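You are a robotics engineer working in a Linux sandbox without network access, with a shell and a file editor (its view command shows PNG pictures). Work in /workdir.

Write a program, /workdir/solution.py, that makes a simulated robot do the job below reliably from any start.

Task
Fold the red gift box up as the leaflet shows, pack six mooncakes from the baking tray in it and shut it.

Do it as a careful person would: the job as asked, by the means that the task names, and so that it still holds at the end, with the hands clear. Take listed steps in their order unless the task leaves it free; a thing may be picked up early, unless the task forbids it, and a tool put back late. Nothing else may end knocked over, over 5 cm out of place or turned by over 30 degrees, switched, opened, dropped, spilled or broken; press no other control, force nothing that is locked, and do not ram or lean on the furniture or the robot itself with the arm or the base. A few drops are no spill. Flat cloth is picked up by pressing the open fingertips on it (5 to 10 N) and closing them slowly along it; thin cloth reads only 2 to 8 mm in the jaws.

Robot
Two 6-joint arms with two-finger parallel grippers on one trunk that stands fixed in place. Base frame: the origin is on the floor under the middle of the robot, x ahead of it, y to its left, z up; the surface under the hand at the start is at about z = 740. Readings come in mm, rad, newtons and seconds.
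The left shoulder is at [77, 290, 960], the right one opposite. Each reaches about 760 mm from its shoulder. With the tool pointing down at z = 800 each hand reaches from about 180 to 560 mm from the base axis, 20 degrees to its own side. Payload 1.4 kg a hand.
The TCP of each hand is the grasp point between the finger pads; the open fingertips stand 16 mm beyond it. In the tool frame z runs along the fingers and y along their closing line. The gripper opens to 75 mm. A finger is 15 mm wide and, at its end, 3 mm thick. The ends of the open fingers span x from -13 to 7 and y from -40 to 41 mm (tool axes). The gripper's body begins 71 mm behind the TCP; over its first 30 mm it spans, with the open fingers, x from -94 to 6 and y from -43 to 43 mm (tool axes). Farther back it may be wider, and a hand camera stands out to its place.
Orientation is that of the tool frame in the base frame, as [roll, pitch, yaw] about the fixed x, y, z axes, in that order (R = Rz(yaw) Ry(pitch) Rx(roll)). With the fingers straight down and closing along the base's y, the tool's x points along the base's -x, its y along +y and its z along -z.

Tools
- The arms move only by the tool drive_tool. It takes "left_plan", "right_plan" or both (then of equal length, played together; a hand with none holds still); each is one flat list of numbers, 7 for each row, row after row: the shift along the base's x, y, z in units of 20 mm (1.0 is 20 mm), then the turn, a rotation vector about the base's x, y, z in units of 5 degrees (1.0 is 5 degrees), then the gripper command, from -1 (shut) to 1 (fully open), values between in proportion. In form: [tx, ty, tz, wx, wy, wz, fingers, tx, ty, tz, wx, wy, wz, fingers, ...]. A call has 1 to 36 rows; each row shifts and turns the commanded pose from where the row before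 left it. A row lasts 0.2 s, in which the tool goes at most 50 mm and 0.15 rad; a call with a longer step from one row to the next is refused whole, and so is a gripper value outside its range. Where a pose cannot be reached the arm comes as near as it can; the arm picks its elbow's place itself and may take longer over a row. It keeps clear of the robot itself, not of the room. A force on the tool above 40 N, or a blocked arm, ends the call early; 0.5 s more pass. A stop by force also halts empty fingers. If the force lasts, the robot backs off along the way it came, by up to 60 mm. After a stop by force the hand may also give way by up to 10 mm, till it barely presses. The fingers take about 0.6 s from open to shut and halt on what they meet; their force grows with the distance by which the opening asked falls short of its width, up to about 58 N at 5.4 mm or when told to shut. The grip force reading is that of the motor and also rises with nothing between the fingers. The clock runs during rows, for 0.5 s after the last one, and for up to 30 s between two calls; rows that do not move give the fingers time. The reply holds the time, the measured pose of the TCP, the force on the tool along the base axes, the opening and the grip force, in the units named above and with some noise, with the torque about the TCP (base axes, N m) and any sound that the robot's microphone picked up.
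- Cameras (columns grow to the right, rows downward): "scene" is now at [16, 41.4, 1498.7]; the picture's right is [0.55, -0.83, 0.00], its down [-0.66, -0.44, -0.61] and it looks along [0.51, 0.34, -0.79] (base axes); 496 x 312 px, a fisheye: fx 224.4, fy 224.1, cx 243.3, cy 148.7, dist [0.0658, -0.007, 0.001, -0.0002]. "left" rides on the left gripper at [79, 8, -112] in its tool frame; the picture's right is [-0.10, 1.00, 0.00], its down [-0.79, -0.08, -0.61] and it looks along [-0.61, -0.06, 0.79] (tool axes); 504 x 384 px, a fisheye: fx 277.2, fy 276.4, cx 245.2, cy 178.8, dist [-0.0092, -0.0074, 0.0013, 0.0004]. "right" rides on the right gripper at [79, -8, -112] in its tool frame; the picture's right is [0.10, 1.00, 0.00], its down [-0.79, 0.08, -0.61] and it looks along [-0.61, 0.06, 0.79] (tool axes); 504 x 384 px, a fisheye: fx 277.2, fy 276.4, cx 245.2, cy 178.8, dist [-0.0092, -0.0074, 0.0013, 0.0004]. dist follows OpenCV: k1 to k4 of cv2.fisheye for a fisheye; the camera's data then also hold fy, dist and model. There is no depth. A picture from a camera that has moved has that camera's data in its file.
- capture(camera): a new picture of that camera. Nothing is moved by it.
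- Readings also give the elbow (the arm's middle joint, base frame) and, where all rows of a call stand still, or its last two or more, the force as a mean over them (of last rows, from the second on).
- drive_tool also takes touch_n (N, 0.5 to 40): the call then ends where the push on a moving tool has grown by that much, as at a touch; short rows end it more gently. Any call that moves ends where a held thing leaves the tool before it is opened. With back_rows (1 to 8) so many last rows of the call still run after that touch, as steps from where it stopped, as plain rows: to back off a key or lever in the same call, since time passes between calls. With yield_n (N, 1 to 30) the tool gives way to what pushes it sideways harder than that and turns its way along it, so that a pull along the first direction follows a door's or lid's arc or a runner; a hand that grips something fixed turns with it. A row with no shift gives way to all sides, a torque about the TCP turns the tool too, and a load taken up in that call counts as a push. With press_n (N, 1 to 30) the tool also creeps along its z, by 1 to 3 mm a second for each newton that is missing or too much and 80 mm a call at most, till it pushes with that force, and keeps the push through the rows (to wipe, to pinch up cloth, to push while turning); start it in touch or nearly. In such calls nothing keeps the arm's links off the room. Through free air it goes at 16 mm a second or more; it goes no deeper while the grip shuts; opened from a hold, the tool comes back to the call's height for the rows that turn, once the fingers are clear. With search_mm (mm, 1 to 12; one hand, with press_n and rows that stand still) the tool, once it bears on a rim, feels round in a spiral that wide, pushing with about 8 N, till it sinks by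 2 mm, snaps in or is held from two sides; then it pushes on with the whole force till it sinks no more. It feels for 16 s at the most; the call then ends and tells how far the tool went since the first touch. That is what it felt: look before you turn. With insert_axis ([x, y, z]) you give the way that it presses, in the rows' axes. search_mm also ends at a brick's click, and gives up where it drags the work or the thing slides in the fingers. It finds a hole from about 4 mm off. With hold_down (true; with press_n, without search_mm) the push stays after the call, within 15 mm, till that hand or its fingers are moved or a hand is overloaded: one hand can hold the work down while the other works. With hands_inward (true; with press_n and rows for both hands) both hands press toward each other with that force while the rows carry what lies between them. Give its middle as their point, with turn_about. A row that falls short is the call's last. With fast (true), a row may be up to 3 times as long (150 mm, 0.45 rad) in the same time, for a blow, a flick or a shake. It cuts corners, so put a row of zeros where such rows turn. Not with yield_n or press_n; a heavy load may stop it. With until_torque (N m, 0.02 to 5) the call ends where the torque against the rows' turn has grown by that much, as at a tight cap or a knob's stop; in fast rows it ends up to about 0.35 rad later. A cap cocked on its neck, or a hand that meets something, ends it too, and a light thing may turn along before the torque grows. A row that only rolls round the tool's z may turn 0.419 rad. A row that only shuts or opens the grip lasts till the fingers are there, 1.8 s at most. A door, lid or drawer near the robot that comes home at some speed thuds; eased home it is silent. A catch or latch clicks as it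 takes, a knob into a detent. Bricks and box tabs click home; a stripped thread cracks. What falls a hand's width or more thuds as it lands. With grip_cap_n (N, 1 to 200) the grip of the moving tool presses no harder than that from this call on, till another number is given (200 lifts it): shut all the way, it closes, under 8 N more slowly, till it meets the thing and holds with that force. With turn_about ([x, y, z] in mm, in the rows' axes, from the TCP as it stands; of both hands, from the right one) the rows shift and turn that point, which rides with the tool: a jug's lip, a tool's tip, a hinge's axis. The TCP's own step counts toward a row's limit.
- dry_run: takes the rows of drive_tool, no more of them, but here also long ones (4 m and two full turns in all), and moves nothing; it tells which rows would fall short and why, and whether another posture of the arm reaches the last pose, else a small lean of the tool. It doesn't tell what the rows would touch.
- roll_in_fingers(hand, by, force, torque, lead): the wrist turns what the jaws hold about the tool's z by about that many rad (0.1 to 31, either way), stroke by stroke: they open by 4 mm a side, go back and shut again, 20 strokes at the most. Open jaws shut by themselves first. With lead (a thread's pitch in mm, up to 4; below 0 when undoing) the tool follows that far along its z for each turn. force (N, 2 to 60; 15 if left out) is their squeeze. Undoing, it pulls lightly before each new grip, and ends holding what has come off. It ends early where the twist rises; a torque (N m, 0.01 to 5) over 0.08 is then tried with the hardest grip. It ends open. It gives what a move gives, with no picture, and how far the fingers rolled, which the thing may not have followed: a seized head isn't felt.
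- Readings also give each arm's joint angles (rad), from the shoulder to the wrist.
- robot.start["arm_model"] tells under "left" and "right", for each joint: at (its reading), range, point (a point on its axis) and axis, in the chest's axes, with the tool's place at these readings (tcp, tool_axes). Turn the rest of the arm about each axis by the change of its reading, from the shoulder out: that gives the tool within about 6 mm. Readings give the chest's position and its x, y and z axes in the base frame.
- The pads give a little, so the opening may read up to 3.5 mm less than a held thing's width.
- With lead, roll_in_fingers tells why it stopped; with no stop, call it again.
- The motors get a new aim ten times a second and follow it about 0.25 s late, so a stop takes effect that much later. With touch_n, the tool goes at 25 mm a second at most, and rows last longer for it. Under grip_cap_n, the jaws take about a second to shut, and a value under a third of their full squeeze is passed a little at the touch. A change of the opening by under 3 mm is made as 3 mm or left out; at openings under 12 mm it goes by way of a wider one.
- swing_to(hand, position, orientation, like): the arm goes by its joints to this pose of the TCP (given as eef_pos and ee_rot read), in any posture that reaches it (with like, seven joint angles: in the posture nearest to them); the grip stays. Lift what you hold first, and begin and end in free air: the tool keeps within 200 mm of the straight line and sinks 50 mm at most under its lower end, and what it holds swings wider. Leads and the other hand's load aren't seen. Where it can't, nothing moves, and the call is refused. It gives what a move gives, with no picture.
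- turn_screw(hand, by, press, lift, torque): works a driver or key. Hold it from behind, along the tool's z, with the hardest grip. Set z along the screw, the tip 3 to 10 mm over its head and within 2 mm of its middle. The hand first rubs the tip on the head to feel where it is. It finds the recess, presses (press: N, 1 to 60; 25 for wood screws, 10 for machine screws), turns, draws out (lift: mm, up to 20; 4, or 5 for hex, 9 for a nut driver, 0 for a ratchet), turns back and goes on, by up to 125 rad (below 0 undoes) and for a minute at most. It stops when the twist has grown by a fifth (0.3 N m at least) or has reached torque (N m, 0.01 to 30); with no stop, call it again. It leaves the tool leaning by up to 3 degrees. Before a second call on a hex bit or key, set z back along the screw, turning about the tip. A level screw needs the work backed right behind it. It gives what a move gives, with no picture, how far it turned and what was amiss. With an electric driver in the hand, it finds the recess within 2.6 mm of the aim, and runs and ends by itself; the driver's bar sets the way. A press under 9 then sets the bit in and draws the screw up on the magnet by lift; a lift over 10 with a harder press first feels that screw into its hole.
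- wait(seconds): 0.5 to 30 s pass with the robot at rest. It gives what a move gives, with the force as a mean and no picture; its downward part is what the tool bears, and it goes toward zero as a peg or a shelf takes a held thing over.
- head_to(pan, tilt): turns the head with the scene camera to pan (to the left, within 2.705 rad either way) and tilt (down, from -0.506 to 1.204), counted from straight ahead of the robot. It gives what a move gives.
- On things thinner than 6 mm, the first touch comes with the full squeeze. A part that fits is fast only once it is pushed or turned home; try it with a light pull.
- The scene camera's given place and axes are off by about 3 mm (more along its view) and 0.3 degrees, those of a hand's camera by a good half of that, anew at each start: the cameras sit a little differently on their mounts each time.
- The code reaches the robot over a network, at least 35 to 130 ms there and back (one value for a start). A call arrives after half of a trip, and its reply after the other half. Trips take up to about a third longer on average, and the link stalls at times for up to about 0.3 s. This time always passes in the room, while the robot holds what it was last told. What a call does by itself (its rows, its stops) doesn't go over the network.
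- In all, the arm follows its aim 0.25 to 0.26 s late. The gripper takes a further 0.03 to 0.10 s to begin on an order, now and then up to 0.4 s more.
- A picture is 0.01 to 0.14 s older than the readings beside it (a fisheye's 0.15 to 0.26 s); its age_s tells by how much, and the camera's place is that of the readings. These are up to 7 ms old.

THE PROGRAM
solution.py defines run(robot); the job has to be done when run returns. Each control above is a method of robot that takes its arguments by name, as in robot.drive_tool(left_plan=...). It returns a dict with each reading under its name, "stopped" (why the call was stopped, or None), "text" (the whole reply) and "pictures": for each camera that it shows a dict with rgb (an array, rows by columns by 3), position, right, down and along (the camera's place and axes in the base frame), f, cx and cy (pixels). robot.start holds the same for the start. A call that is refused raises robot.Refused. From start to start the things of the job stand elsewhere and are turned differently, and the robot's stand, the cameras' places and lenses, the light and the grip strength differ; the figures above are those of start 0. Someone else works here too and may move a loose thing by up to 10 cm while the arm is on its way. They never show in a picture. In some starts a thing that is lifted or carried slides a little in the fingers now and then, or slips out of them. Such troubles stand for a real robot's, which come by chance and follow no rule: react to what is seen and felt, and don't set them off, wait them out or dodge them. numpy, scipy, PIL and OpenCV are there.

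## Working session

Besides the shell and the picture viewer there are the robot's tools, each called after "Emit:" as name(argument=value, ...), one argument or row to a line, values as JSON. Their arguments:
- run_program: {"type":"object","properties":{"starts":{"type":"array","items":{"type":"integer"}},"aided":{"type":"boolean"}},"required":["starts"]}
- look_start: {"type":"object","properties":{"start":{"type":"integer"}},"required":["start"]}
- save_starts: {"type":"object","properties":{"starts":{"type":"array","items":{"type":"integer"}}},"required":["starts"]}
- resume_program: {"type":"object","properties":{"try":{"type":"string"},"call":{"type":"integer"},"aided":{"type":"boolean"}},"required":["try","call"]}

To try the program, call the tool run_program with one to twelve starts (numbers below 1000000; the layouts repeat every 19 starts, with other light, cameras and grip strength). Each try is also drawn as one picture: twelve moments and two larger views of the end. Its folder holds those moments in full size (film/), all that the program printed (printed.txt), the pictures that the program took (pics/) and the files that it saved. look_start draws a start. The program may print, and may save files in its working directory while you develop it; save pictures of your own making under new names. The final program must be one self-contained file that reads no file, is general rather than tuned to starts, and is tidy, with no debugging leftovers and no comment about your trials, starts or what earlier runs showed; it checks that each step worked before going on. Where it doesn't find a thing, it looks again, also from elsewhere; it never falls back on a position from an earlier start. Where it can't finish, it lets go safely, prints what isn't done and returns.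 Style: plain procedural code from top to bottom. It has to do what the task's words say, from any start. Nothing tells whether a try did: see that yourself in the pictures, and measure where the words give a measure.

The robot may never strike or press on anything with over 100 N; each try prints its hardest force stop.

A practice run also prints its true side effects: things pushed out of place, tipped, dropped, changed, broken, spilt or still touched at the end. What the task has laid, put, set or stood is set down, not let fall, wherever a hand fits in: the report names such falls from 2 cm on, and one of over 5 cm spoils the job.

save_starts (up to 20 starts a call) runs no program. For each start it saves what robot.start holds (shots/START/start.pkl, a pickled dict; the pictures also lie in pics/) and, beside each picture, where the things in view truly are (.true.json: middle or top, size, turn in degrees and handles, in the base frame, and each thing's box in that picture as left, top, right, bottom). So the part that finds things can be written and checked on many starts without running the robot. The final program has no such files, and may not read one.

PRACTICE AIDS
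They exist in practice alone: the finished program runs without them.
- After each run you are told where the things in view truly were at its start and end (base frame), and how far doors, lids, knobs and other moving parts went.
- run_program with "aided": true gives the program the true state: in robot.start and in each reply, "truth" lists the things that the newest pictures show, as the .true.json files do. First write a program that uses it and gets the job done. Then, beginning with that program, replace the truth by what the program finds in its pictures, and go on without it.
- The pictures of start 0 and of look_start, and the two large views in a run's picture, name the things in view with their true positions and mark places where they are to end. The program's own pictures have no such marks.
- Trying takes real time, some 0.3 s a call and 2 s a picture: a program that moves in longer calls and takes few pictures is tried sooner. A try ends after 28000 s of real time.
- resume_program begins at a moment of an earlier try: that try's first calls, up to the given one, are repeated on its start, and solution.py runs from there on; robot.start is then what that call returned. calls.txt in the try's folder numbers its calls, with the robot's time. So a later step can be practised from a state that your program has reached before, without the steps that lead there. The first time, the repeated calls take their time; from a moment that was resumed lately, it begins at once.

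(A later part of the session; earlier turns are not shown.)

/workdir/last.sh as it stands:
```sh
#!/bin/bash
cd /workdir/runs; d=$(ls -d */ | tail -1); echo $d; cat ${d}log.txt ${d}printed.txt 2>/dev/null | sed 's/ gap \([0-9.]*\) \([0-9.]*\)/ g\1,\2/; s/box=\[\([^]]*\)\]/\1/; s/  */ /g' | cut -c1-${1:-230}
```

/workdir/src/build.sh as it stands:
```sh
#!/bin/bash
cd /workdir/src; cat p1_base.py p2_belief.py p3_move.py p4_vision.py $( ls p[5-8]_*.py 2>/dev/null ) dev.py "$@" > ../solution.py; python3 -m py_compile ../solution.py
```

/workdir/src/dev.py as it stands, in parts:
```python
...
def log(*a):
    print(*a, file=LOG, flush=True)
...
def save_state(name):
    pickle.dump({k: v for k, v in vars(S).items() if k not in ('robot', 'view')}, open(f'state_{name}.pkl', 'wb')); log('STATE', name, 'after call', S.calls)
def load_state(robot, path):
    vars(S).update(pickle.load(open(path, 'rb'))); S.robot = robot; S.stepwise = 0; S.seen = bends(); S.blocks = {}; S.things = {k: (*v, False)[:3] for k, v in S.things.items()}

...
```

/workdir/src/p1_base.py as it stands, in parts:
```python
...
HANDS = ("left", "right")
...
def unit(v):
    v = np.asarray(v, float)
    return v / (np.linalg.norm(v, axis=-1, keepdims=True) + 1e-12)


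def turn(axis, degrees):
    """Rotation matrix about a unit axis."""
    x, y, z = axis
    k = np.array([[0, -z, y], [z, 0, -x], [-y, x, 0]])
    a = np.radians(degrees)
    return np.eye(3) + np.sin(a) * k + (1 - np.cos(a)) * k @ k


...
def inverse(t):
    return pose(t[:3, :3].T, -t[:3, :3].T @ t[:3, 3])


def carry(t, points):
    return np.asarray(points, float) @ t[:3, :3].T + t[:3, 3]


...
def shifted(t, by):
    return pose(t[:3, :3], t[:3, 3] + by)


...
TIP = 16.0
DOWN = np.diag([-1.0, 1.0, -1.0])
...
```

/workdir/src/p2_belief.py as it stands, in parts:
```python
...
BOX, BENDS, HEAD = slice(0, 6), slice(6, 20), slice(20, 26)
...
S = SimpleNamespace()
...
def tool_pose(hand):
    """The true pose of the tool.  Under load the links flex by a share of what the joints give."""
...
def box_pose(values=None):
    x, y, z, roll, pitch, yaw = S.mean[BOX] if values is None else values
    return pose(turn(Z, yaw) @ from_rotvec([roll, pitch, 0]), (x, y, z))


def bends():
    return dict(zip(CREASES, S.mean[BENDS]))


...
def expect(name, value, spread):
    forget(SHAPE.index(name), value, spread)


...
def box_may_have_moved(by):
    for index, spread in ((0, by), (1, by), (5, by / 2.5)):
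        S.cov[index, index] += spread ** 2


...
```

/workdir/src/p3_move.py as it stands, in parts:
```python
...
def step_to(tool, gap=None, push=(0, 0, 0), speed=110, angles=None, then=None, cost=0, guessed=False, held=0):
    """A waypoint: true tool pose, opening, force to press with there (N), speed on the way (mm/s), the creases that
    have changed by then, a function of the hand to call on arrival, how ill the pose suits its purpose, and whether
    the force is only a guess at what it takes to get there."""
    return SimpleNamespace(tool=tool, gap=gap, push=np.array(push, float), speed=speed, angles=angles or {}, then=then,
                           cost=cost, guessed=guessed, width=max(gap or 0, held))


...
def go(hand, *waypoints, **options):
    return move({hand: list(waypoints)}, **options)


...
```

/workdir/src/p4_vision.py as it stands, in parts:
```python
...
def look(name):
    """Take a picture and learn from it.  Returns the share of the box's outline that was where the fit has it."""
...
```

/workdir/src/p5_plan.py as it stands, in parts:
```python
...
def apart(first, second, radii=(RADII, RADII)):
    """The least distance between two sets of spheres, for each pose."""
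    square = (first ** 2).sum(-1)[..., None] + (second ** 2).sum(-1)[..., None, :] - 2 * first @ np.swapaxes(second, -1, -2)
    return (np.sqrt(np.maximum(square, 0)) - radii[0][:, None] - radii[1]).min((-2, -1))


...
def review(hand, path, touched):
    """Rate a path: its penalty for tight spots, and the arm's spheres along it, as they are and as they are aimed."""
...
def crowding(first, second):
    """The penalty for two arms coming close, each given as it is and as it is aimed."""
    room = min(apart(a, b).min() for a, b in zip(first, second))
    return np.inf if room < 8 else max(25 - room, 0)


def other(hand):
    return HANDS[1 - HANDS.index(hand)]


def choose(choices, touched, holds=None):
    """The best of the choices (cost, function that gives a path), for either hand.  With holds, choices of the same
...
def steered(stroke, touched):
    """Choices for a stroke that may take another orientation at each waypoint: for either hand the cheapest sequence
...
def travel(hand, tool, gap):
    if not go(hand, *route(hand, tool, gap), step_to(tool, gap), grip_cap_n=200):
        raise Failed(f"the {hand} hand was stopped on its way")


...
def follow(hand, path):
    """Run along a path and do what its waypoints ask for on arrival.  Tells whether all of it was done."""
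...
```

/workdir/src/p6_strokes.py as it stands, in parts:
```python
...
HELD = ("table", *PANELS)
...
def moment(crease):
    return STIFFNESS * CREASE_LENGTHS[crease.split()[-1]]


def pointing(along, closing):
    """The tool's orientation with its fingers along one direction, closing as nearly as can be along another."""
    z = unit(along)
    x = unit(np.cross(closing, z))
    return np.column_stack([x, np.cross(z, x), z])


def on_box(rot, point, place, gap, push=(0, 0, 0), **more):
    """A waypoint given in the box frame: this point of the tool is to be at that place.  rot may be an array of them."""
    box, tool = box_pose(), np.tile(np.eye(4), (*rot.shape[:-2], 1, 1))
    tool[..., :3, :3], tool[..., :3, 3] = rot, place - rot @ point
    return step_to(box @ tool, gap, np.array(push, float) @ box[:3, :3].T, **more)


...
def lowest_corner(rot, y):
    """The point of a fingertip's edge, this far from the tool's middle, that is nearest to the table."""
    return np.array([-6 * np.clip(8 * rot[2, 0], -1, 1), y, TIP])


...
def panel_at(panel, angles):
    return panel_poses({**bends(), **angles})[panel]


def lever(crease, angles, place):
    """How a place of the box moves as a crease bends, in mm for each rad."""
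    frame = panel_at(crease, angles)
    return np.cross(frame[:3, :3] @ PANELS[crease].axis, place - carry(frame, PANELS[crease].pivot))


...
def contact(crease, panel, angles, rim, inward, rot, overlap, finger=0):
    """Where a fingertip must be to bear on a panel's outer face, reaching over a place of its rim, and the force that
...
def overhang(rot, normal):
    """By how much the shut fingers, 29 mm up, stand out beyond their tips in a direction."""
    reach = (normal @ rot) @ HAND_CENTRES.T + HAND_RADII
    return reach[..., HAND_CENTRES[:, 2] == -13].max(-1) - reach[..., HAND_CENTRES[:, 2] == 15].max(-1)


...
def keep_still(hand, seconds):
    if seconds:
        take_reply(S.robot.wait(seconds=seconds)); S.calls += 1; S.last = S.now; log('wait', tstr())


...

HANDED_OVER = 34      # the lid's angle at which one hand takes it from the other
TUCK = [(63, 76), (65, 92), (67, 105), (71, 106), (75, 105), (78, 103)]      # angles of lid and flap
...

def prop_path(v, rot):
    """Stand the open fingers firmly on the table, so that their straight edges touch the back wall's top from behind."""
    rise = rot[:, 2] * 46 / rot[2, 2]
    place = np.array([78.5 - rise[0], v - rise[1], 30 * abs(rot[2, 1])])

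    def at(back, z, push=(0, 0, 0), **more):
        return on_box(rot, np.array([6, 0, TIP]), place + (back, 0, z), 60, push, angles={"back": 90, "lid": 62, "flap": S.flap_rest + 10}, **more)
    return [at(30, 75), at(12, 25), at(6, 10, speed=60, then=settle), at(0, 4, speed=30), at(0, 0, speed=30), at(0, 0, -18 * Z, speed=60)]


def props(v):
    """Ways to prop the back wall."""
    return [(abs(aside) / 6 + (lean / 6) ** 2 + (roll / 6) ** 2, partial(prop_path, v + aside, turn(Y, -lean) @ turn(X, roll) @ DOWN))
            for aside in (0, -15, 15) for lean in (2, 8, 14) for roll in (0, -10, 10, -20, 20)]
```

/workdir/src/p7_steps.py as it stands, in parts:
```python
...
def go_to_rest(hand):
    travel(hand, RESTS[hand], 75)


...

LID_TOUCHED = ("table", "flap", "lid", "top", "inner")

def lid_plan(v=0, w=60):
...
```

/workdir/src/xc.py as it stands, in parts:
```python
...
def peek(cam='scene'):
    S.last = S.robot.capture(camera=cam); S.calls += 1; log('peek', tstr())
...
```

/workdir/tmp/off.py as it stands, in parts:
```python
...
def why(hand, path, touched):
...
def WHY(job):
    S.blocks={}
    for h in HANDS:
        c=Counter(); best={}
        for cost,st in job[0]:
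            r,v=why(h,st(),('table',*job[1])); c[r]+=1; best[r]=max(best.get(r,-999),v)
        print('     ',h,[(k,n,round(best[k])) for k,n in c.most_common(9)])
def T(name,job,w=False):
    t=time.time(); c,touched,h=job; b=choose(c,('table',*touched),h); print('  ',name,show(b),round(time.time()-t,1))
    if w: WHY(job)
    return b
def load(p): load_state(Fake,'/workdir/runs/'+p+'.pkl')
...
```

```bash
cd /workdir; ./last.sh 260 | grep -v gain | sed 's/ g[0-9.]*,[0-9.]* / /; s/ \(lw\|rw\|ls\|rs\|top\|lfe\|rfe\)=[0-9]*//g'
```

```text
076_start2/
PLAN 37.16533172765507 right
#467 t=994 r tip [-26.1 2.8 184.2] e [ 3.4 2.8 11. ] [90, 34, 61] F [-2.9 0.7 1.3] | 337 124 741 30 0 flap=56 lid=38 
#468 t=995 r tip [-34.7 -0.1 164.3] e [ 3.1 -0.1 -1.3] [90, 38, 61] F [0.4 0.1 0.1] | 337 124 741 30 0 flap=58 lid=40 
#469 t=996 l tip [-44.3 57.5 206.8] e [ 0.8 -2.5 -6.2] [90, 38, 61] F [ 1.1 1.3 -0.6] | 337 124 741 30 0 flap=57 lid=40 
#470 t=1000 l tip [ 95.7 268.4 238.3] e [ 1.1 -2.9 -5.7] [] F [ 0.5 -0.7 -1.2] | 337 124 741 30 0 flap=57 lid=39 
#471 t=1001 r tip [-45.1 -1.3 155.5] e [ 7.6 -1.3 6.7] [90, 46, 61] F [4.5 1.1 1. ] | 337 124 741 30 0 flap=56 lid=44 
#472 t=1002 r tip [-51.3 -0.8 150. ] e [ 6.7 -1.6 2.9] [90, 46, 61] F [ 3.8 -0.7 0.5] | 337 124 741 30 0 flap=56 lid=46 
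#473 t=1003 r tip [-62.8 -1. 130.9] e [ 8.4 -2.2 3.6] [90, 54, 61] F [2.5 0.4 0. ] | 337 124 741 30 0 flap=57 lid=54 
#474 t=1004 r tip [-72.5 -0.6 110.1] e [ 9.4 -2.4 4.6] [90, 62, 61] F [0.1 0.3 2.2] | 337 124 741 30 0 flap=57 lid=62 
#475 t=1007 l tip [116.6 5.6 76.9] e [ 0.5 -1.3 -3.5] [] F [-1.5 1.2 -0.3] | 337 124 741 30 0 flap=57 back=90 lid=62 
#476 look left n=123 ok=0.99 chi=1 box [332.2 127.3 30.1] lid=62 flap=61 | 337 124 741 30 0 flap=57 back=90 lid=62
#477 look scene n=261 ok=0.96 chi=0 box [331.8 127.7 30.1] lid=62 flap=61 | 337 124 741 30 0 flap=57 back=90 lid=62
#478 t=1008 l tip [114. 7.4 74.5] e [-2.1 0.5 -5.9] [90, 62, 61] F [ 2.3 -1.4 -0.4] | 337 124 741 30 0 flap=57 back=90 lid=62 
#479 t=1010 l tip [97.7 5.1 26. ] e [-0.4 -1.8 -4.4] [90, 62, 61] F [ 1.6 -1. 0.8] | 337 124 741 30 0 flap=57 back=90 lid=62 
#480 t=1011 l tip [92. 5.1 10.7] e [-0.1 -1.8 -4.7] [90, 62, 61] F [ 1. -0.1 0.5] | 337 124 741 30 0 back=90 flap=57 lid=62 
#481 t=1012 l tip [90.8 6.9 9.8] e [-1.3 0. -5.6] [90, 62, 61] F [ 2.3 0.3 -0.4] | 337 124 741 30 0 back=90 flap=57 lid=62 
#482 t=1013 l tip [88.5 9.3 9.3] e [-3.6 2.4 -6.2] [90, 62, 61] F [ 1.6 -1.6 -1. ] | 337 124 741 30 0 back=90 flap=57 lid=62 
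#483 t=1014 l tip [91.8 4.6 16.6] e [-0.3 -2.2 1.1] [90, 62, 61] F [-0.3 -0.1 -2.1] | 337 124 741 30 0 back=90 flap=57 lid=62 
#484 t=1015 l tip [88.5 8.7 11.2] e [-3.6 1.8 -4.2] [90, 62, 61] F [-2. 1.9 -0.2] | 337 124 741 30 0 back=90 flap=57 lid=62 
#485 t=1016 l tip [89.4 4.8 7.9] e [ 3.3 -2.1 -1.5] [90, 62, 61] F [0.5 0.6 1.6] | 337 124 741 30 0 back=90 flap=57 lid=62 
#486 t=1017 l tip [89. 4.5 6.2] e [ 2.9 -2.3 0.8] [90, 62, 61] F [0.4 1.6 7.6] | 337 124 741 30 0 back=90 flap=57 lid=62 
#487 t=1018 l tip [89.2 5.1 5.1] e [ 3.1 -1.8 -0.3] [90, 62, 61] F [ 3. -2.6 22.7] | 337 124 741 30 0 back=90 flap=57 lid=62 
peek 337 124 741 30 0 back=90 flap=57 lid=62
STATE propped after call 488
#489 t=1021 r tip [-63.9 -4.1 105.9] e [ 8.5 -4.1 5.2] [90, 63, 76] F [0.6 0.5 1.5] | 337 124 741 30 0 back=87 flap=78 lid=64 
#490 t=1022 r tip [-67.9 -1.5 101.7] e [ 7.7 -3.9 5.4] [90, 63, 76] F [-1. -1. 3.] | 337 124 741 30 0 back=87 flap=76 lid=66 
 at left [89.9 4.7 5.6] [3.0, 0.0, 22.2]
#491 t=1024 r tip [-63.9 -4.4 95.7] e [ 4.9 -4.4 5. ] [90, 65, 92] F [-2. -0.3 3.1] | 337 124 741 30 0 back=87 flap=69 lid=72 
#492 t=1025 r tip [-64.8 -4. 93. ] e [ 5.8 -6.6 5.9] [90, 65, 92] F [-4.8 -1.9 4. ] | 337 124 741 30 0 back=87 flap=69 lid=73 
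 at left [90. 4.9 5.6] [2.7, -0.7, 20.8]
#493 t=1027 r tip [-63.6 -3. 88.4] e [ 3. -3. 5.1] [90, 67, 105] F [-5.5 1. 1.9] | 338 124 741 30 0 back=87 flap=71 lid=76 
 at left [90.1 4.8 5.5] [2.6, -0.5, 21.6]
#494 t=1028 r tip [-65.4 -3.2 83.5] e [ 6.5 -3.2 10.2] [90, 71, 106] F [-6.5 -0.4 4. ] | 338 124 741 30 0 back=87 flap=71 lid=78 
#495 t=1029 r tip [-66.9 -3.2 75.2] e [ 7.4 -5.1 8.6] [90, 71, 106] F [-4.4 -0.1 3.4] | 338 124 741 30 0 back=87 flap=68 lid=81 
 at left [90. 4.9 5.5] [2.4, -0.3, 22.1]
#496 t=1030 r tip [-67.3 -3.2 73.3] e [ 8.6 -3.2 10.3] [90, 75, 105] F [-6.8 -0.3 4.4] | 338 124 741 30 0 back=87 flap=67 lid=82 
#497 t=1031 r tip [-68.7 -3. 68.4] e [ 9.3 -5. 12.5] [90, 75, 105] F [-6.1 -2.3 4.8] | 338 124 741 30 0 back=87 flap=59 lid=84 
#498 t=1032 r tip [-69.2 -2.8 66.7] e [ 9.9 -6.5 12.7] [90, 75, 105] F [-4.6 -2.6 3.8] | 338 124 741 30 0 back=87 flap=55 lid=85 
 at left [90.1 4.8 5.6] [2.4, -0.6, 22.4]
#499 t=1033 r tip [-63.2 0.1 72.7] e [24.3 0.1 17.4] [90, 78, 103] F [-10.2 -1.4 1.8] | 338 124 741 30 0 back=87 flap=50 lid=86 
#500 t=1034 r tip [-64.2 0.8 68.7] e [26.2 0.8 22.4] [90, 78, 103] F [-2.4 0.4 2.2] | 338 124 741 30 0 back=87 flap=44 lid=88 
#501 t=1035 r tip [-64. 1.4 68.3] e [28. 1.9 22. ] [90, 78, 103] F [0.5 0.1 2. ] | 338 124 741 30 0 back=87 flap=42 lid=88 
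 at left [90. 4.9 5.5] [1.6, -1.1, 21.3]
peek back=87 flap=42 lid=88
peek back=87 flap=42 lid=88
#504 t=1037 r tip [-86.7 -0.8 68.6] e [ 6.7 -0.8 10. ] [90, 78, 103] F [ 4.9 -0.3 -3.2] | back=87 flap=43 lid=82 
#505 t=1038 r tip [-101.9 2.2 76.2] e [ 5.2 2.2 10.6] [90, 78, 103] F [ 3.7 -0.3 -0.6] | back=87 flap=44 lid=68 
#506 t=1039 r tip [-106.3 2.9 109.1] e [3.5 2.9 9. ] [90, 78, 103] F [ 3.5 0.4 -1.1] | back=83 flap=44 lid=57 
#507 t=1040 r tip [-75.5 -2.7 81.7] e [-25.5 -2.7 -8.3] [90, 78, 103] F [-9.3 -1.8 -0.9] | back=80 flap=96 lid=59 
#508 t=1043 r tip [-78.1 -9.9 66.2] e [-28.1 -9.9 13.2] [90, 90, 92] F [-15. -7.8 9.7] | back=80 flap=118 lid=60 
#509 t=1044 r tip [-78.1 -11.7 58.8] e [-28.1 -11.7 5.8] [90, 90, 92] F [-11.3 -7.8 22. ] | back=80 flap=118 lid=60 
wait back=80 flap=118 lid=60
#511 t=1050 r tip [-76.9 -10.6 59. ] e [-26.9 -10.6 6. ] [90, 90, 92] F [-14.1 -7.2 5.9] | back=80 flap=119 lid=60 
#512 t=1051 r tip [-75.1 -6.8 78.5] e [-25.1 -6.8 -21.5] [90, 90, 92] F [-1.8 -1.1 -5.3] | back=80 flap=114 lid=59 
peek 336 120 742 33 0 back=80 flap=114 lid=59
#514 t=1054 l tip [114.4 4.5 73.2] e [-1.7 -2.4 -7.2] [] F [-0.6 0.2 -2.1] | 334 124 741 37 0 flap=90 back=72 lid=58 
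#515 t=1058 r tip [-246.4 -370. 256.1] e [ 5.3 1.5 12.1] [] F [ 0.5 0.4 -1.1] | 334 124 741 37 0 lid=51 back=50 flap=70 
#516 t=1060 l tip [ 97.8 267.7 240.4] e [ 1.2 -2.6 -3.6] [] F [ 0.6 0.2 -0.5] | 334 124 741 37 0 flap=70 lid=51 back=50 
#517 look scene n=395 ok=0.37 chi=1 box [331.8 127.8 30.1] back=87 lid=87 flap=92 | 334 124 741 37 0 flap=70 lid=51 back=50
wait 334 124 741 37 0 flap=70 lid=51 back=50
peek 334 124 741 37 0 flap=70 lid=51 back=50
```

```bash
cd /workdir/tmp; cat > t9.py <<'E'
exec(open('/workdir/tmp/off.py').read())
load('075_start2/state_swung')
keep = S.mean.copy(); S.mean[BENDS][3:6] = 32, 0, S.flap_rest
cost, hand, swing, tuck, prop = lid_plan(); S.mean = keep
R=box_pose()[:3,:3].T
for p in tuck()[5:14]:
    rot=R@p.tool[:3,:3]; n=panel_at('flap',p.angles)[:3,2]
    print([round(v) for v in p.angles.values()], 'z',rot[:,2].round(2),'x',rot[:,0].round(2),'overhang',overhang(rot,n).round(1),'push',(R@p.push).round(1),'tip',carry(inverse(box_pose())@p.tool,TIP*Z))
E
OMP_NUM_THREADS=1 python3 t9.py; grep gain /workdir/runs/076_start2/log.txt | tail -14 | tr '\n' ';'
```

```text
[90, 54, 61] z [ 0.   0.5 -0.9] x [-0.2  0.8  0.5] overhang -8.6 push [ 0.9  0.  -2. ] tip [-64.9  -0.  129.3]
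[90, 62, 61] z [ 0.   0.5 -0.9] x [-0.2  0.8  0.5] overhang -6.8 push [ 1.2  0.  -1.9] tip [-74.5   0.  108.9]
[90, 63, 76] z [ 0.2  0.5 -0.9] x [-0.5  0.8  0.3] overhang -4.2 push [ 3.7  0.  -2.7] tip [-72.4   0.  100.8]
[90, 65, 92] z [ 0.3  0.4 -0.9] x [-0.5  0.8  0.2] overhang -3.1 push [ 6.6 -0.  -3.3] tip [-68.8   0.   90.7]
[90, 67, 105] z [ 0.3  0.4 -0.9] x [-0.2  0.9  0.3] overhang -2.4 push [ 7.6  0.  -3.3] tip [-66.6  -0.   83.3]
[90, 71, 106] z [ 0.3  0.4 -0.9] x [-0.2  0.9  0.3] overhang -0.7 push [ 7.8  0.  -2.8] tip [-72.    0.   73.3]
[90, 75, 105] z [ 0.3  0.4 -0.9] x [-0.2  0.9  0.3] overhang 0.3 push [ 8.   0.  -2.2] tip [-76.  -0.  63.]
[90, 78, 103] z [ 0.2  0.5 -0.9] x [-0.2  0.9  0.4] overhang 4.6 push [ 8.   0.  -1.8] tip [-87.5  -0.   55.3]
[90, 78, 103] z [ 0.2  0.5 -0.9] x [-0.2  0.9  0.4] overhang 4.6 push [0. 0. 0.] tip [-93.4  -0.   58.6]
   gain 1.26 [-7.9 -2.  -5.1];   gain 0.84 [-4.   0.5 -4.5];   gain 0.71 [-5.5  0.7 -6.1];   gain 0.95 [-2.8  1.4 -3.6];   gain 0.88 [-5.   2.9 -5.7];   gain 0.99 [-2.1  0.9 -3.2];   gain 0.95 [-3.   0.5 -6.7];   gain 0.87 [-4.6  1.8 -8.7];   gain 0.9 [-2.7  0.7 -7.1];   gain 0.8 [-4.6  1.7 -9. ];   gain 0.7 [-5.7  3.  -9. ];   gain 0.7 [-2.5 -1.5 -9. ];   gain 0.49 [-3.6 -2.7 -9. ];   gain 0.4 [-3.2 -3.4 -9. ];
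```

```bash
cd /workdir/src; python3 - <<'E'
s=open('p6_strokes.py').read()
a=s.index("HANDED_OVER ="); b=s.index("def prop_path")
s=s[:a]+'''HANDED_OVER, PROPPED = 34, 60      # the lid's angles at which one hand takes it from the other, and that one props it


def swing_path(v, start, rots):
    """Hook the flap, and pull the back wall upright and the lid over.  The last two waypoints let go."""
    rots, (back, lid, flap) = iter(rots), start

    def at(crease, angles, share=1, away=0, up=0, **more):
        rot, angles = next(rots), dict(zip(("back", "lid", "flap"), angles))
        tip, push = contact(crease, "flap", angles, (311, v), -X, rot, 16)
        cost = (np.maximum(overhang(rot, panel_at("flap", angles)[:3, 2]) + 3, 0) / (1.8 if angles["lid"] > 25 else 7)) ** 2
        return on_box(rot, TIP * Z, tip - away * unit(push * (1, 1, 0.2)) + up * Z, 0, share * push, angles=angles, cost=cost, **more)
    path = [at("back", start, 0, 14, up, speed=speed) for up, speed in ((70, 140), (35, 140), (0, 70))]
    path += [at("back", (back + t * (90 - back), lid + 6 * t, flap + 8 * t), t, speed=70, guessed=t > 0) for t in np.linspace(0, 1, 6)]
    path += [at("lid", (90, angle, flap + 8), speed=70, guessed=True) for angle in np.linspace(lid + 6, HANDED_OVER, 3)[1:]]
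    return path + [at("lid", (90, HANDED_OVER + 4, flap + 8), 0, up=up) for up in (22, 50)]


def tuck_path(v, rot, rest):
    """Take the lid over with one finger on the flap and lower it.  With the back wall propped, after the sixth
    waypoint, that finger pushes the flap in behind the front wall while the other keeps the lid down and presses it home."""
    finger, spot = -np.sign(rot[0, 1]), np.array([293, v, 0])
    across, rising = -finger * rot[:, 1], panel_at("lid", {"back": 90, "lid": 70})
    gap = (carry(panel_at("flap", {"back": 90, "lid": 70, "flap": 110}), spot) - rising[:3, 3]) @ rising[:3, 2] / -(across @ rising[:3, 2])
    corner = lowest_corner(rot, finger * gap / 2)

    def at(lid, flap, share=1, by=(0, 0, 0), **more):
        angles = {"back": 90, "lid": lid, "flap": flap}
        place = carry(panel_at("flap", angles), spot)
        arms = [lever(name, angles, place) for name in ("lid", "flap")]
        push = np.linalg.solve([*arms, Y], [moment("lid"), moment("flap") * min((flap - rest) / 40, 1), 0])
        return on_box(rot, corner, place + by, gap, share * push, angles=angles, **more)

    def on_top(u, z, lid, down=0, **more):
        angles = {"back": 90, "lid": lid, "flap": 100 if lid < 90 else 92}
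        return on_box(rot, corner * (1, -1, 1), np.array([u, v, z]), gap, -down * Z, angles=angles, **more)
    path = [at(HANDED_OVER, rest + 8, 0, (0, 0, up), speed=speed) for up, speed in ((55, 140), (15, 90))]
    path += [at(lid, rest + 8, speed=60, guessed=True) for lid in np.linspace(HANDED_OVER + 4, PROPPED, 4)]
    path += [at(lid, flap, speed=70, guessed=True) for lid, flap in ((64, 112), (70, 114), (76, 112))]
    return path + [on_top(-58, 76, 80, 3, speed=40), on_top(-58, 52, 90, 4, speed=40),
                   on_top(-58, 52, 90, 14, speed=40, then=partial(keep_still, seconds=4)), on_top(-58, 52, 90), on_top(-64, 100, 90, speed=60)]


'''+s[b:]
s=s.replace("def prop_path(v, rot):","def prop_path(v, rot, rest):").replace('"lid": 62, "flap": S.flap_rest + 10}','"lid": PROPPED, "flap": rest + 8}')
s=s.replace("def props(v):","def props(v, rest):").replace("turn(X, roll) @ DOWN))","turn(X, roll) @ DOWN, rest))")
s=s.replace("at(6, 10, speed=60, then=settle), at(0, 4, speed=30), at(0, 0, speed=30)","at(4, 10, speed=60), at(-2, 4, speed=30), at(-2, 0, speed=30)").replace("at(0, 0, -18 * Z, speed=60)]","at(-2, 0, -18 * Z, speed=60)]")
open('p6_strokes.py','w').write(s)
s=open('p7_steps.py').read()
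a=s.index("LID_TOUCHED")
s=s[:a]+'''LID_TOUCHED = ("table", "flap", "lid", "top", "inner", "front")


def lid_plan(v=0, w=60, start=None):
    start = start or [bends()[name] for name in ("back", "lid", "flap")]
    tucks = [(((lean - 30) / 6) ** 2 + (pitch / 20) ** 2, partial(tuck_path, v, turn(Y, -lean) @ turn(X, pitch) @ pointing(-Z, flip * X), start[2]))
             for lean in (20, 26, 32) for pitch in range(-40, 41, 10) for flip in (1, -1)]
    tucks = {partial(lambda tuck: tuck()[5:], tuck): (cost, tuck) for cost, tuck in tucks if any(review(h, tuck(), LID_TOUCHED) for h in HANDS)}
    cost, hand, end, prop = choose([(cost, end) for end, (cost, _) in tucks.items()], LID_TOUCHED, props(v, start[2]))
    if hand is None:
        return cost, None, None, None, None
    tuck = tucks[end][1]
    waiting = [spheres[-1:] for spheres in review(hand, tuck()[:3], LID_TOUCHED).spheres]
    best = (np.inf, None)
    for more, swing in steered(partial(swing_path, w * S.arm[other(hand)].side, start), LID_TOUCHED):
        work, end = (review(other(hand), part, LID_TOUCHED) for part in (swing(), swing()[-4:]))
        if work:
            best = min(best, (more + work.penalty + crowding(end.spheres, waiting), swing), key=lambda b: b[0])
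    return cost + best[0], hand, best[1], tuck, prop
'''
open('p7_steps.py','w').write(s)
E
./build.sh xc.py x12.py; cd ../tmp; cat > t8.py <<'E'
exec(open('/workdir/tmp/off.py').read())
load('074_start2/state_packed')
for pose_,v,w in [((332,128,30),0,60),((332,128,30),20,70),((380,130,30),0,60),((380,150,10),0,60),((340,130,40),0,60)]:
    S.mean[[0,1,5]]=pose_; S.blocks={}; S.things={k:v for k,v in S.things.items() if k=='tray'}
    t=time.time(); b=lid_plan(v,w); print(pose_,v,w,round(b[0],1),b[1],round(time.time()-t))
    if b[1]:
        R=box_pose()[:3,:3].T
        print('   tuck',b[3].args[1][:,2].round(2),b[3].args[1][:,0].round(2),b[3]()[0].gap,'   prop',b[4].args[0],b[4].args[1][:,2].round(1),b[4].args[1][:,0].round(1))
    else: WHY(([(0,partial(tuck_path, v, turn(Y, -lean) @ turn(X, pitch) @ pointing(-Z, flip * X), 49)) for lean in (20, 26, 32) for pitch in range(-40, 41, 10) for flip in (1, -1)],LID_TOUCHED))
E
OMP_NUM_THREADS=1 python3 t8.py
```

```text
(332, 128, 30) 0 60 inf None 2
      left [('J6+', 18, -42), ('plateaim@11', 11, -9), ('J4+', 10, 0), ('J6-', 9, -51), ('plateaim@9', 3, -36), ('plateaim@10', 3, -36)]
      right [('plateaim@11', 23, 0), ('J6+', 16, -3), ('J3-', 8, -17), ('J4+', 3, -29), ('plateaim@10', 3, -20), ('plateaim@12', 1, -50)]
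(332, 128, 30) 20 70 inf None 1
      left [('J6+', 16, -41), ('plateaim@11', 12, -5), ('J6-', 11, -51), ('J4+', 9, -8), ('plateaim@9', 3, -36), ('plateaim@10', 3, -36)]
      right [('plateaim@11', 20, -11), ('J6+', 19, -1), ('J3-', 10, -17), ('J4+', 2, -33), ('plateaim@13', 2, -46), ('plateaim@10', 1, -19)]
(380, 130, 30) 0 60 inf None 2
      left [('J6+', 22, -32), ('plateaim@11', 13, -1), ('J4+', 10, -1), ('J6-', 5, -56), ('ok plateaim@11', 4, 16)]
      right [('plateaim@11', 15, 2), ('J3-', 13, -1), ('J6+', 11, -1), ('ok plateaim@11', 5, 17), ('J4+', 3, -28), ('ok lid/body@7', 2, 10), ('plateaim@13', 2, -7), ('lid/body@8', 2, 2), ('ok lid/body@8', 1, 10)]
(380, 150, 10) 0 60 inf None 2
      left [('J6+', 24, -3), ('plateaim@11', 12, 1), ('ok plateaim@11', 8, 22), ('J4+', 6, -2), ('ok flap/fing@8', 2, 25), ('J3+', 2, -1)]
      right [('J6+', 24, -13), ('J3-', 19, -17), ('plateaim@11', 5, 2), ('plateaim@13', 4, -3), ('ok plateaim@11', 1, 4), ('J4+', 1, -68)]
(340, 130, 40) 0 60 inf None 2
      left [('J6-', 15, -45), ('J6+', 12, -55), ('J4+', 12, -5), ('plateaim@11', 9, -10), ('plateaim@9', 3, -36), ('plateaim@10', 3, -36)]
      right [('plateaim@11', 29, -6), ('J6+', 8, -4), ('J3-', 6, -18), ('plateaim@10', 5, -13), ('lid/body@8', 2, 2), ('J4+', 1, -30), ('ok plateaim@11', 1, 5), ('ok lid/body@7', 1, 3), ('plateaim@9', 1, -49)]
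```

```bash
cd /workdir/src; sed -i 's/on_top(-58, 52, 90, 14, speed=40/on_top(-58, 52, 90, 7, speed=40/' p6_strokes.py; ./build.sh xc.py x12.py; cd ../tmp; cat > t9.py <<'E'
exec(open('/workdir/tmp/off.py').read())
load('074_start2/state_packed')
for pose_,v in [((332,128,30),0),((380,130,30),0),((380,150,10),0)]:
    S.mean[[0,1,5]]=pose_; S.blocks={}; S.things={k:v for k,v in S.things.items() if k=='tray'}
    print(pose_)
    held=[(c,p,review('left',p(),HELD)) for c,p in props(v,49)]; print(Counter(why('left',p(),HELD)[0] for c,p,r in held))
    for lean in (14,20,26,32):
      for pitch in range(-40,41,10):
        for flip in (1,-1):
            path=tuck_path(v, turn(Y, -lean) @ turn(X, pitch) @ pointing(-Z, flip * X), 49)
            w=review('right',path[5:],LID_TOUCHED)
            if w and review('right',path,LID_TOUCHED):
                best=max((min(apart(a,b[-1:]).min() for a,b in zip(w.spheres,r.spheres)),i) for i,(c,p,r) in enumerate(held) if r)
                real=max((apart(w.spheres[0],r.spheres[0][-1:]).min(),i) for i,(c,p,r) in enumerate(held) if r)
                print('  ',lean,pitch,flip,round(w.penalty),round(best[0]),round(real[0]),(box_pose()[:3,:3].T@path[0].tool[:3,0]).round(1),round(path[0].gap))
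E
OMP_NUM_THREADS=1 python3 t9.py
```

```text
(332, 128, 30)
Counter({'lid/cam@4': 33, 'ok lid/cam@4': 12})
   14 20 1 11 13 13 [-0.1  0.9  0.3] 42
   14 30 1 11 14 14 [-0.1  0.9  0.5] 42
   14 40 1 21 15 15 [-0.2  0.8  0.6] 42
   20 30 1 11 17 17 [-0.2  0.9  0.5] 37
   20 40 1 20 18 18 [-0.2  0.8  0.6] 37
(380, 130, 30)
Counter({'lid/cam@4': 32, 'ok lid/cam@4': 9, 'J4+': 4})
   14 10 1 7 12 12 [-0.   1.   0.2] 42
   14 20 1 3 13 13 [-0.1  0.9  0.3] 42
   14 20 -1 0 -3 -3 [ 0.1 -0.9 -0.3] 42
   14 30 1 6 14 14 [-0.1  0.9  0.5] 42
   14 30 -1 0 5 5 [ 0.1 -0.9 -0.5] 42
   14 40 1 17 15 15 [-0.2  0.8  0.6] 42
   14 40 -1 0 12 12 [ 0.2 -0.8 -0.6] 42
   20 10 1 7 15 15 [-0.1  1.   0.2] 37
   20 10 -1 12 3 6 [ 0.1 -1.  -0.2] 37
   20 20 1 3 17 17 [-0.1  0.9  0.3] 37
   20 20 -1 0 8 8 [ 0.1 -0.9 -0.3] 37
   20 30 1 5 17 17 [-0.2  0.9  0.5] 37
   20 30 -1 0 13 13 [ 0.2 -0.9 -0.5] 37
   20 40 1 17 18 18 [-0.2  0.8  0.6] 37
   20 40 -1 0 16 16 [ 0.2 -0.8 -0.6] 37
   26 10 1 18 19 19 [-0.1  1.   0.2] 33
   26 20 1 3 20 20 [-0.1  0.9  0.3] 33
   26 20 -1 15 14 14 [ 0.1 -0.9 -0.3] 33
   26 30 1 6 20 20 [-0.2  0.9  0.4] 33
   26 30 -1 1 17 17 [ 0.2 -0.9 -0.4] 33
   26 40 -1 0 20 20 [ 0.3 -0.8 -0.6] 33
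   32 20 1 15 22 22 [-0.2  0.9  0.3] 30
   32 30 1 6 22 22 [-0.3  0.9  0.4] 30
   32 30 -1 15 21 21 [ 0.3 -0.9 -0.4] 30
   32 40 -1 0 23 23 [ 0.3 -0.8 -0.5] 30
(380, 150, 10)
Counter({'lid/cam@4': 33, 'ok lid/cam@4': 9, 'J4+': 2, 'J3-': 1})
   14 30 -1 0 5 5 [ 0.1 -0.9 -0.5] 42
   14 40 -1 0 12 12 [ 0.2 -0.8 -0.6] 42
   20 30 -1 7 13 13 [ 0.2 -0.9 -0.5] 37
   20 40 -1 0 16 16 [ 0.2 -0.8 -0.6] 37
   26 40 -1 11 20 20 [ 0.3 -0.8 -0.6] 33
```

```bash
cd /workdir/src; sed -i 's/HANDED_OVER, PROPPED = 34, 60 /HANDED_OVER, PROPPED = 34, 63 /; s/((64, 112), (70, 114), (76, 112))/((66, 112), (71, 114), (76, 112))/' p6_strokes.py; sed -i 's/for lean in (20, 26, 32) for pitch in range(-40, 41, 10) for flip in (1, -1)\]/for lean in (16, 22, 28) for pitch in range(-40, 41, 10) for flip in (1, -1)]/; s/(((lean - 30) \/ 6) \*\* 2 + (pitch \/ 20)/(((lean - 28) \/ 6) ** 2 + (pitch \/ 20)/' p7_steps.py; ./build.sh xc.py x12.py; cd ../tmp;  OMP_NUM_THREADS=1 python3 t8.py
```

```text
(332, 128, 30) 0 60 51.0 right 3
   tuck [ 0.3  0.5 -0.8] [-0.2  0.9  0.5] 35.30844392498296    prop 15 [ 0.  -0.3 -0.9] [-1.  0. -0.]
(332, 128, 30) 20 70 60.2 right 3
   tuck [ 0.2  0.5 -0.8] [-0.1  0.9  0.5] 40.194884783117466    prop 35 [ 0.  -0.3 -0.9] [-1.  0. -0.]
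(380, 130, 30) 0 60 36.6 right 3
   tuck [ 0.4  0.3 -0.8] [-0.2  0.9  0.3] 31.79186570791815    prop 15 [ 0.  -0.3 -0.9] [-1.  0. -0.]
(380, 150, 10) 0 60 43.5 right 3
   tuck [ 0.3  0.6 -0.7] [ 0.2 -0.8 -0.6] 35.30844392498296    prop 15 [ 0.  -0.3 -0.9] [-1.  0. -0.]
(340, 130, 40) 0 60 38.7 right 3
   tuck [ 0.4  0.5 -0.8] [-0.2  0.9  0.4] 31.79186570791815    prop 15 [ 0.  -0.2 -1. ] [-1.  0. -0.]
```

```bash
cd /workdir/src; cat > x12.py <<'E'
def assume(point, spread=5):
    for name, value in point.angles.items(): expect(name, value, spread)
def where(hand): log('   at', hand, carry(inverse(box_pose()) @ tool_pose(hand), TIP * Z), S.now[hand + '_contact_force'])
def shut_lid(robot):
    cost, hand, swing, tuck, prop = lid_plan(start=[32, 0, 50])
    helper = other(hand); log('PLAN', cost, hand)
    travel(hand, tuck()[0].tool, tuck()[0].gap); look(hand)
    follow(hand, tuck()[:3]); go(helper, step_to(shifted(S.goal[helper].tool, 50 * Z))); assume(tuck()[2])
    go_to_rest(helper)
    follow(hand, tuck()[3:6]); assume(tuck()[5])
    travel(helper, prop()[0].tool, 60); box_may_have_moved(3); look(helper); look('scene')
    follow(helper, prop()); peek()
    S.view = None; save_state('propped')
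    follow(hand, tuck()[6:]); assume(tuck()[-1]); peek()
    go(helper, *[step_to(p.tool, p.gap, speed=80) for p in prop()[-2::-1]])
    for h in (hand, helper): go_to_rest(h)
    look('scene'); keep_still(hand, 10); peek()
@guarded
def run(robot):
    load_state(robot, '/workdir/runs/075_start2/state_swung.pkl'); S.stepwise = 1
    shut_lid(robot)
E
./build.sh xc.py x12.py
```

```text
(no output)
```

Emit:
resume_program(
  try="075_start2",
  call=466,
  aided=true,
)

```text
start 2: the program ran to its end; ended at 1036 s after 31 calls; force stops 0; side effects: none; picture: runs/077_start2/film.png
truly, at the start (base frame, mm): red gift box middle [438.0, 181.0, 741.0], turned -72.0 degrees; mooncake middle [402.0, -154.0, 756.0], turned 135.0 degrees; red gift box inside top [439.0, 182.0, 743.0], turned -72.0 degrees; mooncake middle [322.0, -145.0, 756.0], turned 101.0 degrees; mooncake middle [410.0, -74.0, 756.0], turned 118.0 degrees; mooncake middle [330.0, -66.0, 756.0], turned 84.0 degrees; mooncake middle [489.0, -82.0, 756.0], turned 152.0 degrees; mooncake middle [481.0, -162.0, 756.0], turned 169.0 degrees; baking tray middle [406.0, -114.0, 746.0], turned -96.0 degrees; red gift box inner wall middle [289.0, 133.0, 741.0], turned to -0.0 degrees (shut 90.0, open 0.0); red gift box wall top middle [315.0, 142.0, 741.0], turned to -0.0 degrees (shut 90.0, open 0.0); red gift box front wall middle [341.0, 150.0, 741.0], turned to -0.0 degrees (shut 90.0, open 0.0); red gift box right front ear middle [379.0, 30.0, 741.0], turned to -0.0 degrees (shut 90.0, open 0.0); red gift box left front ear middle [302.0, 270.0, 741.0], turned to -0.0 degrees (shut 90.0, open 0.0); red gift box right side middle [476.0, 61.0, 741.0], turned to 0.0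 degrees (shut 90.0, open 0.0); yellow t-shirt middle [616.0, -312.0, 752.0], its own corners (two of the hem, then the upper outer ends) [[491.0, -241.0, 742.0], [504.0, -238.0, 752.0], [592.0, -322.0, 756.0], [597.0, -338.0, 745.0]], the middle of its top edge [518.0, -383.0, 749.0], 25% lying open
truly, at the end (base frame, mm): red gift box middle [340.0, 117.0, 741.0], turned -61.0 degrees; mooncake middle [281.0, 155.0, 755.0], turned 41.0 degrees; red gift box inside top [342.0, 118.0, 743.0], turned -61.0 degrees; mooncake middle [310.0, 101.0, 755.0], turned 47.0 degrees; mooncake middle [340.0, 52.0, 755.0], turned -168.0 degrees; mooncake middle [334.0, 180.0, 755.0], turned -66.0 degrees; mooncake middle [396.0, 78.0, 755.0], turned -132.0 degrees; mooncake middle [406.0, -154.0, 756.0], turned 137.0 degrees; red gift box left lid wing middle [383.0, 247.0, 855.0], turned to 101.4 degrees (shut 90.0, open 0.0); red gift box lid flap middle [434.0, 168.0, 929.0], turned to 73.7 degrees (shut 90.0, open 0.0); red gift box left side middle [292.0, 206.0, 766.0], turned to 91.0 degrees (shut 90.0, open 0.0); red gift box left back ear middle [369.0, 217.0, 765.0], turned to 89.7 degrees (shut 90.0, open 0.0); red gift box lid middle [443.0, 173.0, 850.0], turned to 33.9 degrees (shut 90.0, open 0.0); baking tray middle [406.0, -114.0, 746.0], turned -96.0 degrees; red gift box back wall middle [422.0, 162.0, 760.0], turned to 49.4 degrees (shut 90.0, open 0.0); red gift box wall top middle [276.0, 82.0, 791.0], turned to 81.7 degrees (shut 90.0, open 0.0)
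truly, parts that move: red gift box inner wall turns from 90 (shut) to 0 (open) degrees: -0 at the start, -0 to 97.3 on the way, 97.3 at the end; red gift box wall top turns from 90 (shut) to 0 (open) degrees: -0 at the start, -0 to 81.7 on the way, 81.7 at the end; red gift box front wall turns from 90 (shut) to 0 (open) degrees: -0 at the start, -0 to 89.5 on the way, 89.5 at the end; red gift box right front ear turns from 90 (shut) to 0 (open) degrees: -0 at the start, -0 to -0 on the way, -0 at the end; red gift box left front ear turns from 90 (shut) to 0 (open) degrees: -0 at the start, -0 to -0 on the way, -0 at the end; red gift box right side turns from 90 (shut) to 0 (open) degrees: 0 at the start, 0 to 88.9 on the way, 88.9 at the end; red gift box lid flap turns from 90 (shut) to 0 (open) degrees: 57 at the start, 55.5 to 129.2 on the way, 73.7 at the end; red gift box left lid wing turns from 90 (shut) to 0 (open) degrees: 101.5 at the start, 101.4 to 101.5 on the way, 101.4 at the end
```

```bash
cd /workdir; ./last.sh 260 | sed 's/ g[0-9.]*,[0-9.]* / /; s/ \(lw\|rw\|ls\|rs\|top\|lfe\|rfe\)=[0-9]*//g'
```

```text
077_start2/
PLAN 51.82275350037045 right
#467 t=991 r tip [ -5.8 6.4 243. ] e [6.2 1.2 7.5] [] F [4.5 0.1 0.9] | 337 124 741 30 0 flap=56 lid=38 
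#468 look right n=189 ok=0.98 chi=2 box [332.2 127.3 29.7] | 337 124 741 30 0 flap=56 lid=38
#469 t=993 r tip [ -6.1 5.6 207.6] e [ 5.9 0.4 12.2] [90, 34, 58] F [0.6 0. 1.9] | 337 124 741 30 0 flap=56 lid=38 
#470 t=994 r tip [-19.1 2.9 177.7] e [ 1. -2.3 4.9] [90, 38, 58] F [ 2. -0.5 2.1] | 337 124 741 30 0 flap=56 lid=38 
 gain 1.15 [-1. 1. 0.]
#471 t=995 r tip [-22.8 3.3 174.1] e [-2.3 -3.3 1.1] [90, 38, 58] F [ 4.4 -1. -0.4] | 337 124 741 30 0 flap=56 lid=38 
 gain 1.21 [-0.1 2.8 -0.1]
#472 t=996 l tip [-32.8 61.8 215.3] e [ 0.8 -2.1 -6.4] [] F [-0.6 0.6 -2.2] | 337 124 741 30 0 flap=56 lid=38 
#473 t=999 l tip [ 94.9 268.2 239.3] e [ 0.2 -3.2 -4.7] [] F [ 0.8 -0.6 -2. ] | 337 124 741 30 0 flap=56 lid=37 
#474 t=1000 r tip [-33. 3.6 159.8] e [ 2.3 -1.6 4.3] [90, 46, 58] F [ 4.6 -0.1 -0.2] | 337 124 741 30 0 flap=60 lid=43 
 gain 1.14 [-1.8 0. -0.1]
#475 t=1001 r tip [-46.1 3.9 139.8] e [ 3.3 -2.3 3.8] [90, 55, 58] F [3.1 1.7 1.4] | 337 124 741 30 0 flap=61 lid=51 
 gain 1.43 [-3.4 0.1 -0.6]
#476 t=1002 r tip [-56.4 3.4 119.6] e [ 3.8 -3.5 5.1] [90, 63, 58] F [ 0.1 -0.5 2.9] | 337 124 741 30 0 flap=61 lid=60 
 gain 1.8 [-5. 0.4 -1.5]
#477 t=1005 l tip [117.9 -4.3 81. ] e [ 1.8 -2.5 -4.5] [] F [ 0.6 -0.4 0.7] | 337 124 741 30 0 flap=61 lid=60 
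#478 look left n=121 ok=0.97 chi=1 box [331. 127.4 30.1] lid=60 flap=58 | 337 124 741 30 0 flap=61 back=90 lid=60
#479 look scene n=251 ok=0.96 chi=1 box [331.3 127.9 30. ] lid=59 flap=58 | 337 124 741 30 0 flap=61 back=90 lid=60
#480 t=1006 l tip [115.3 -3.3 78.2] e [-0.8 -1.6 -7.3] [90, 63, 58] F [ 4.5 -2.2 -1.9] | 337 124 741 30 0 flap=61 back=90 lid=60 
#481 t=1008 l tip [98.5 -3.7 29.9] e [ 0.4 -1.9 -5.5] [90, 63, 58] F [-1.8 0.5 1.8] | 337 124 741 30 0 flap=60 back=90 lid=60 
#482 t=1009 l tip [91.4 -3.5 14.9] e [ 1.3 -1.7 -5.6] [90, 63, 58] F [ 2.7 -0.6 0.3] | 337 124 741 30 0 back=90 flap=60 lid=60 
#483 t=1010 l tip [88.2 -4.7 12.4] e [ 4.1 -2.9 -2.1] [90, 63, 58] F [ 3.2 -0.3 5.7] | 337 124 741 30 0 back=90 flap=60 lid=60 
#484 t=1011 l tip [87.8 -4.2 12.1] e [ 3.6 -2.4 1.6] [90, 63, 58] F [-0.8 2.4 6.6] | 337 124 741 30 0 back=90 flap=60 lid=60 
#485 t=1012 l tip [88.6 -4.8 11.4] e [ 4.5 -3. 0.9] [90, 63, 58] F [ 1.2 -0.3 22. ] | 337 124 741 30 0 back=90 flap=60 lid=60 
peek 337 124 741 30 0 back=90 flap=60 lid=60
STATE propped after call 486
#487 t=1013 r tip [-27.5 2.5 105.4] e [14.8 -2.7 9.5] [90, 66, 112] F [-7.1 -0.4 2.5] | 337 124 741 30 0 back=88 flap=123 lid=60 
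 gain 0.64 [-4. -0.4 -8.1]
#488 t=1014 r tip [-19.9 2.8 108.9] e [26.1 -4. 21.1] [90, 66, 112] F [-1.5 0.9 2.7] | 337 124 741 30 0 back=88 flap=129 lid=55 
 gain 0.45 [-9. -1.8 -9. ]
#489 t=1015 r tip [-23.7 3.9 106. ] e [27.4 -4.2 19.2] [90, 66, 112] F [-1.4 -1.7 1.8] | 337 124 741 30 0 back=89 flap=128 lid=57 
 gain 0.4 [-9. -1.4 -9. ]
#490 t=1016 r tip [-25.3 4. 101.3] e 0 F [-0.1 0.9 0.8] stopped in row 1 (right hand): the held thing left the tool; the commanded pose is now the measured one | 337 124 741 30 0 back=88 flap=128 lid=61 ['stopped in ro
peek 337 124 741 30 0 back=88 flap=128 lid=61
#492 t=1019 l tip [111.9 3.6 77.8] e [-4.2 5.4 -7.7] [] F [-2. 0.6 -1.9] | 337 124 741 30 0 flap=128 lid=60 
#493 t=1022 r tip [-251.6 -371.5 244.1] e [-0.4 0.6 0.1] [] F [-1.3 1.1 -2.2] | 340 117 741 29 0 lid=41 back=65 flap=74 
#494 t=1025 l tip [ 93.2 277. 237.1] e [-3.5 7. -6.9] [] F [-0.1 -0.8 -2.5] | 340 117 741 29 0 flap=74 lid=34 back=49 
#495 look scene n=350 ok=0.32 chi=1 box [331.3 127.6 30. ] lid=92 flap=92 | 340 117 741 29 0 flap=74 lid=34 back=49
wait 340 117 741 29 0 flap=74 lid=34 back=49
peek 340 117 741 29 0 flap=74 lid=34 back=49
```

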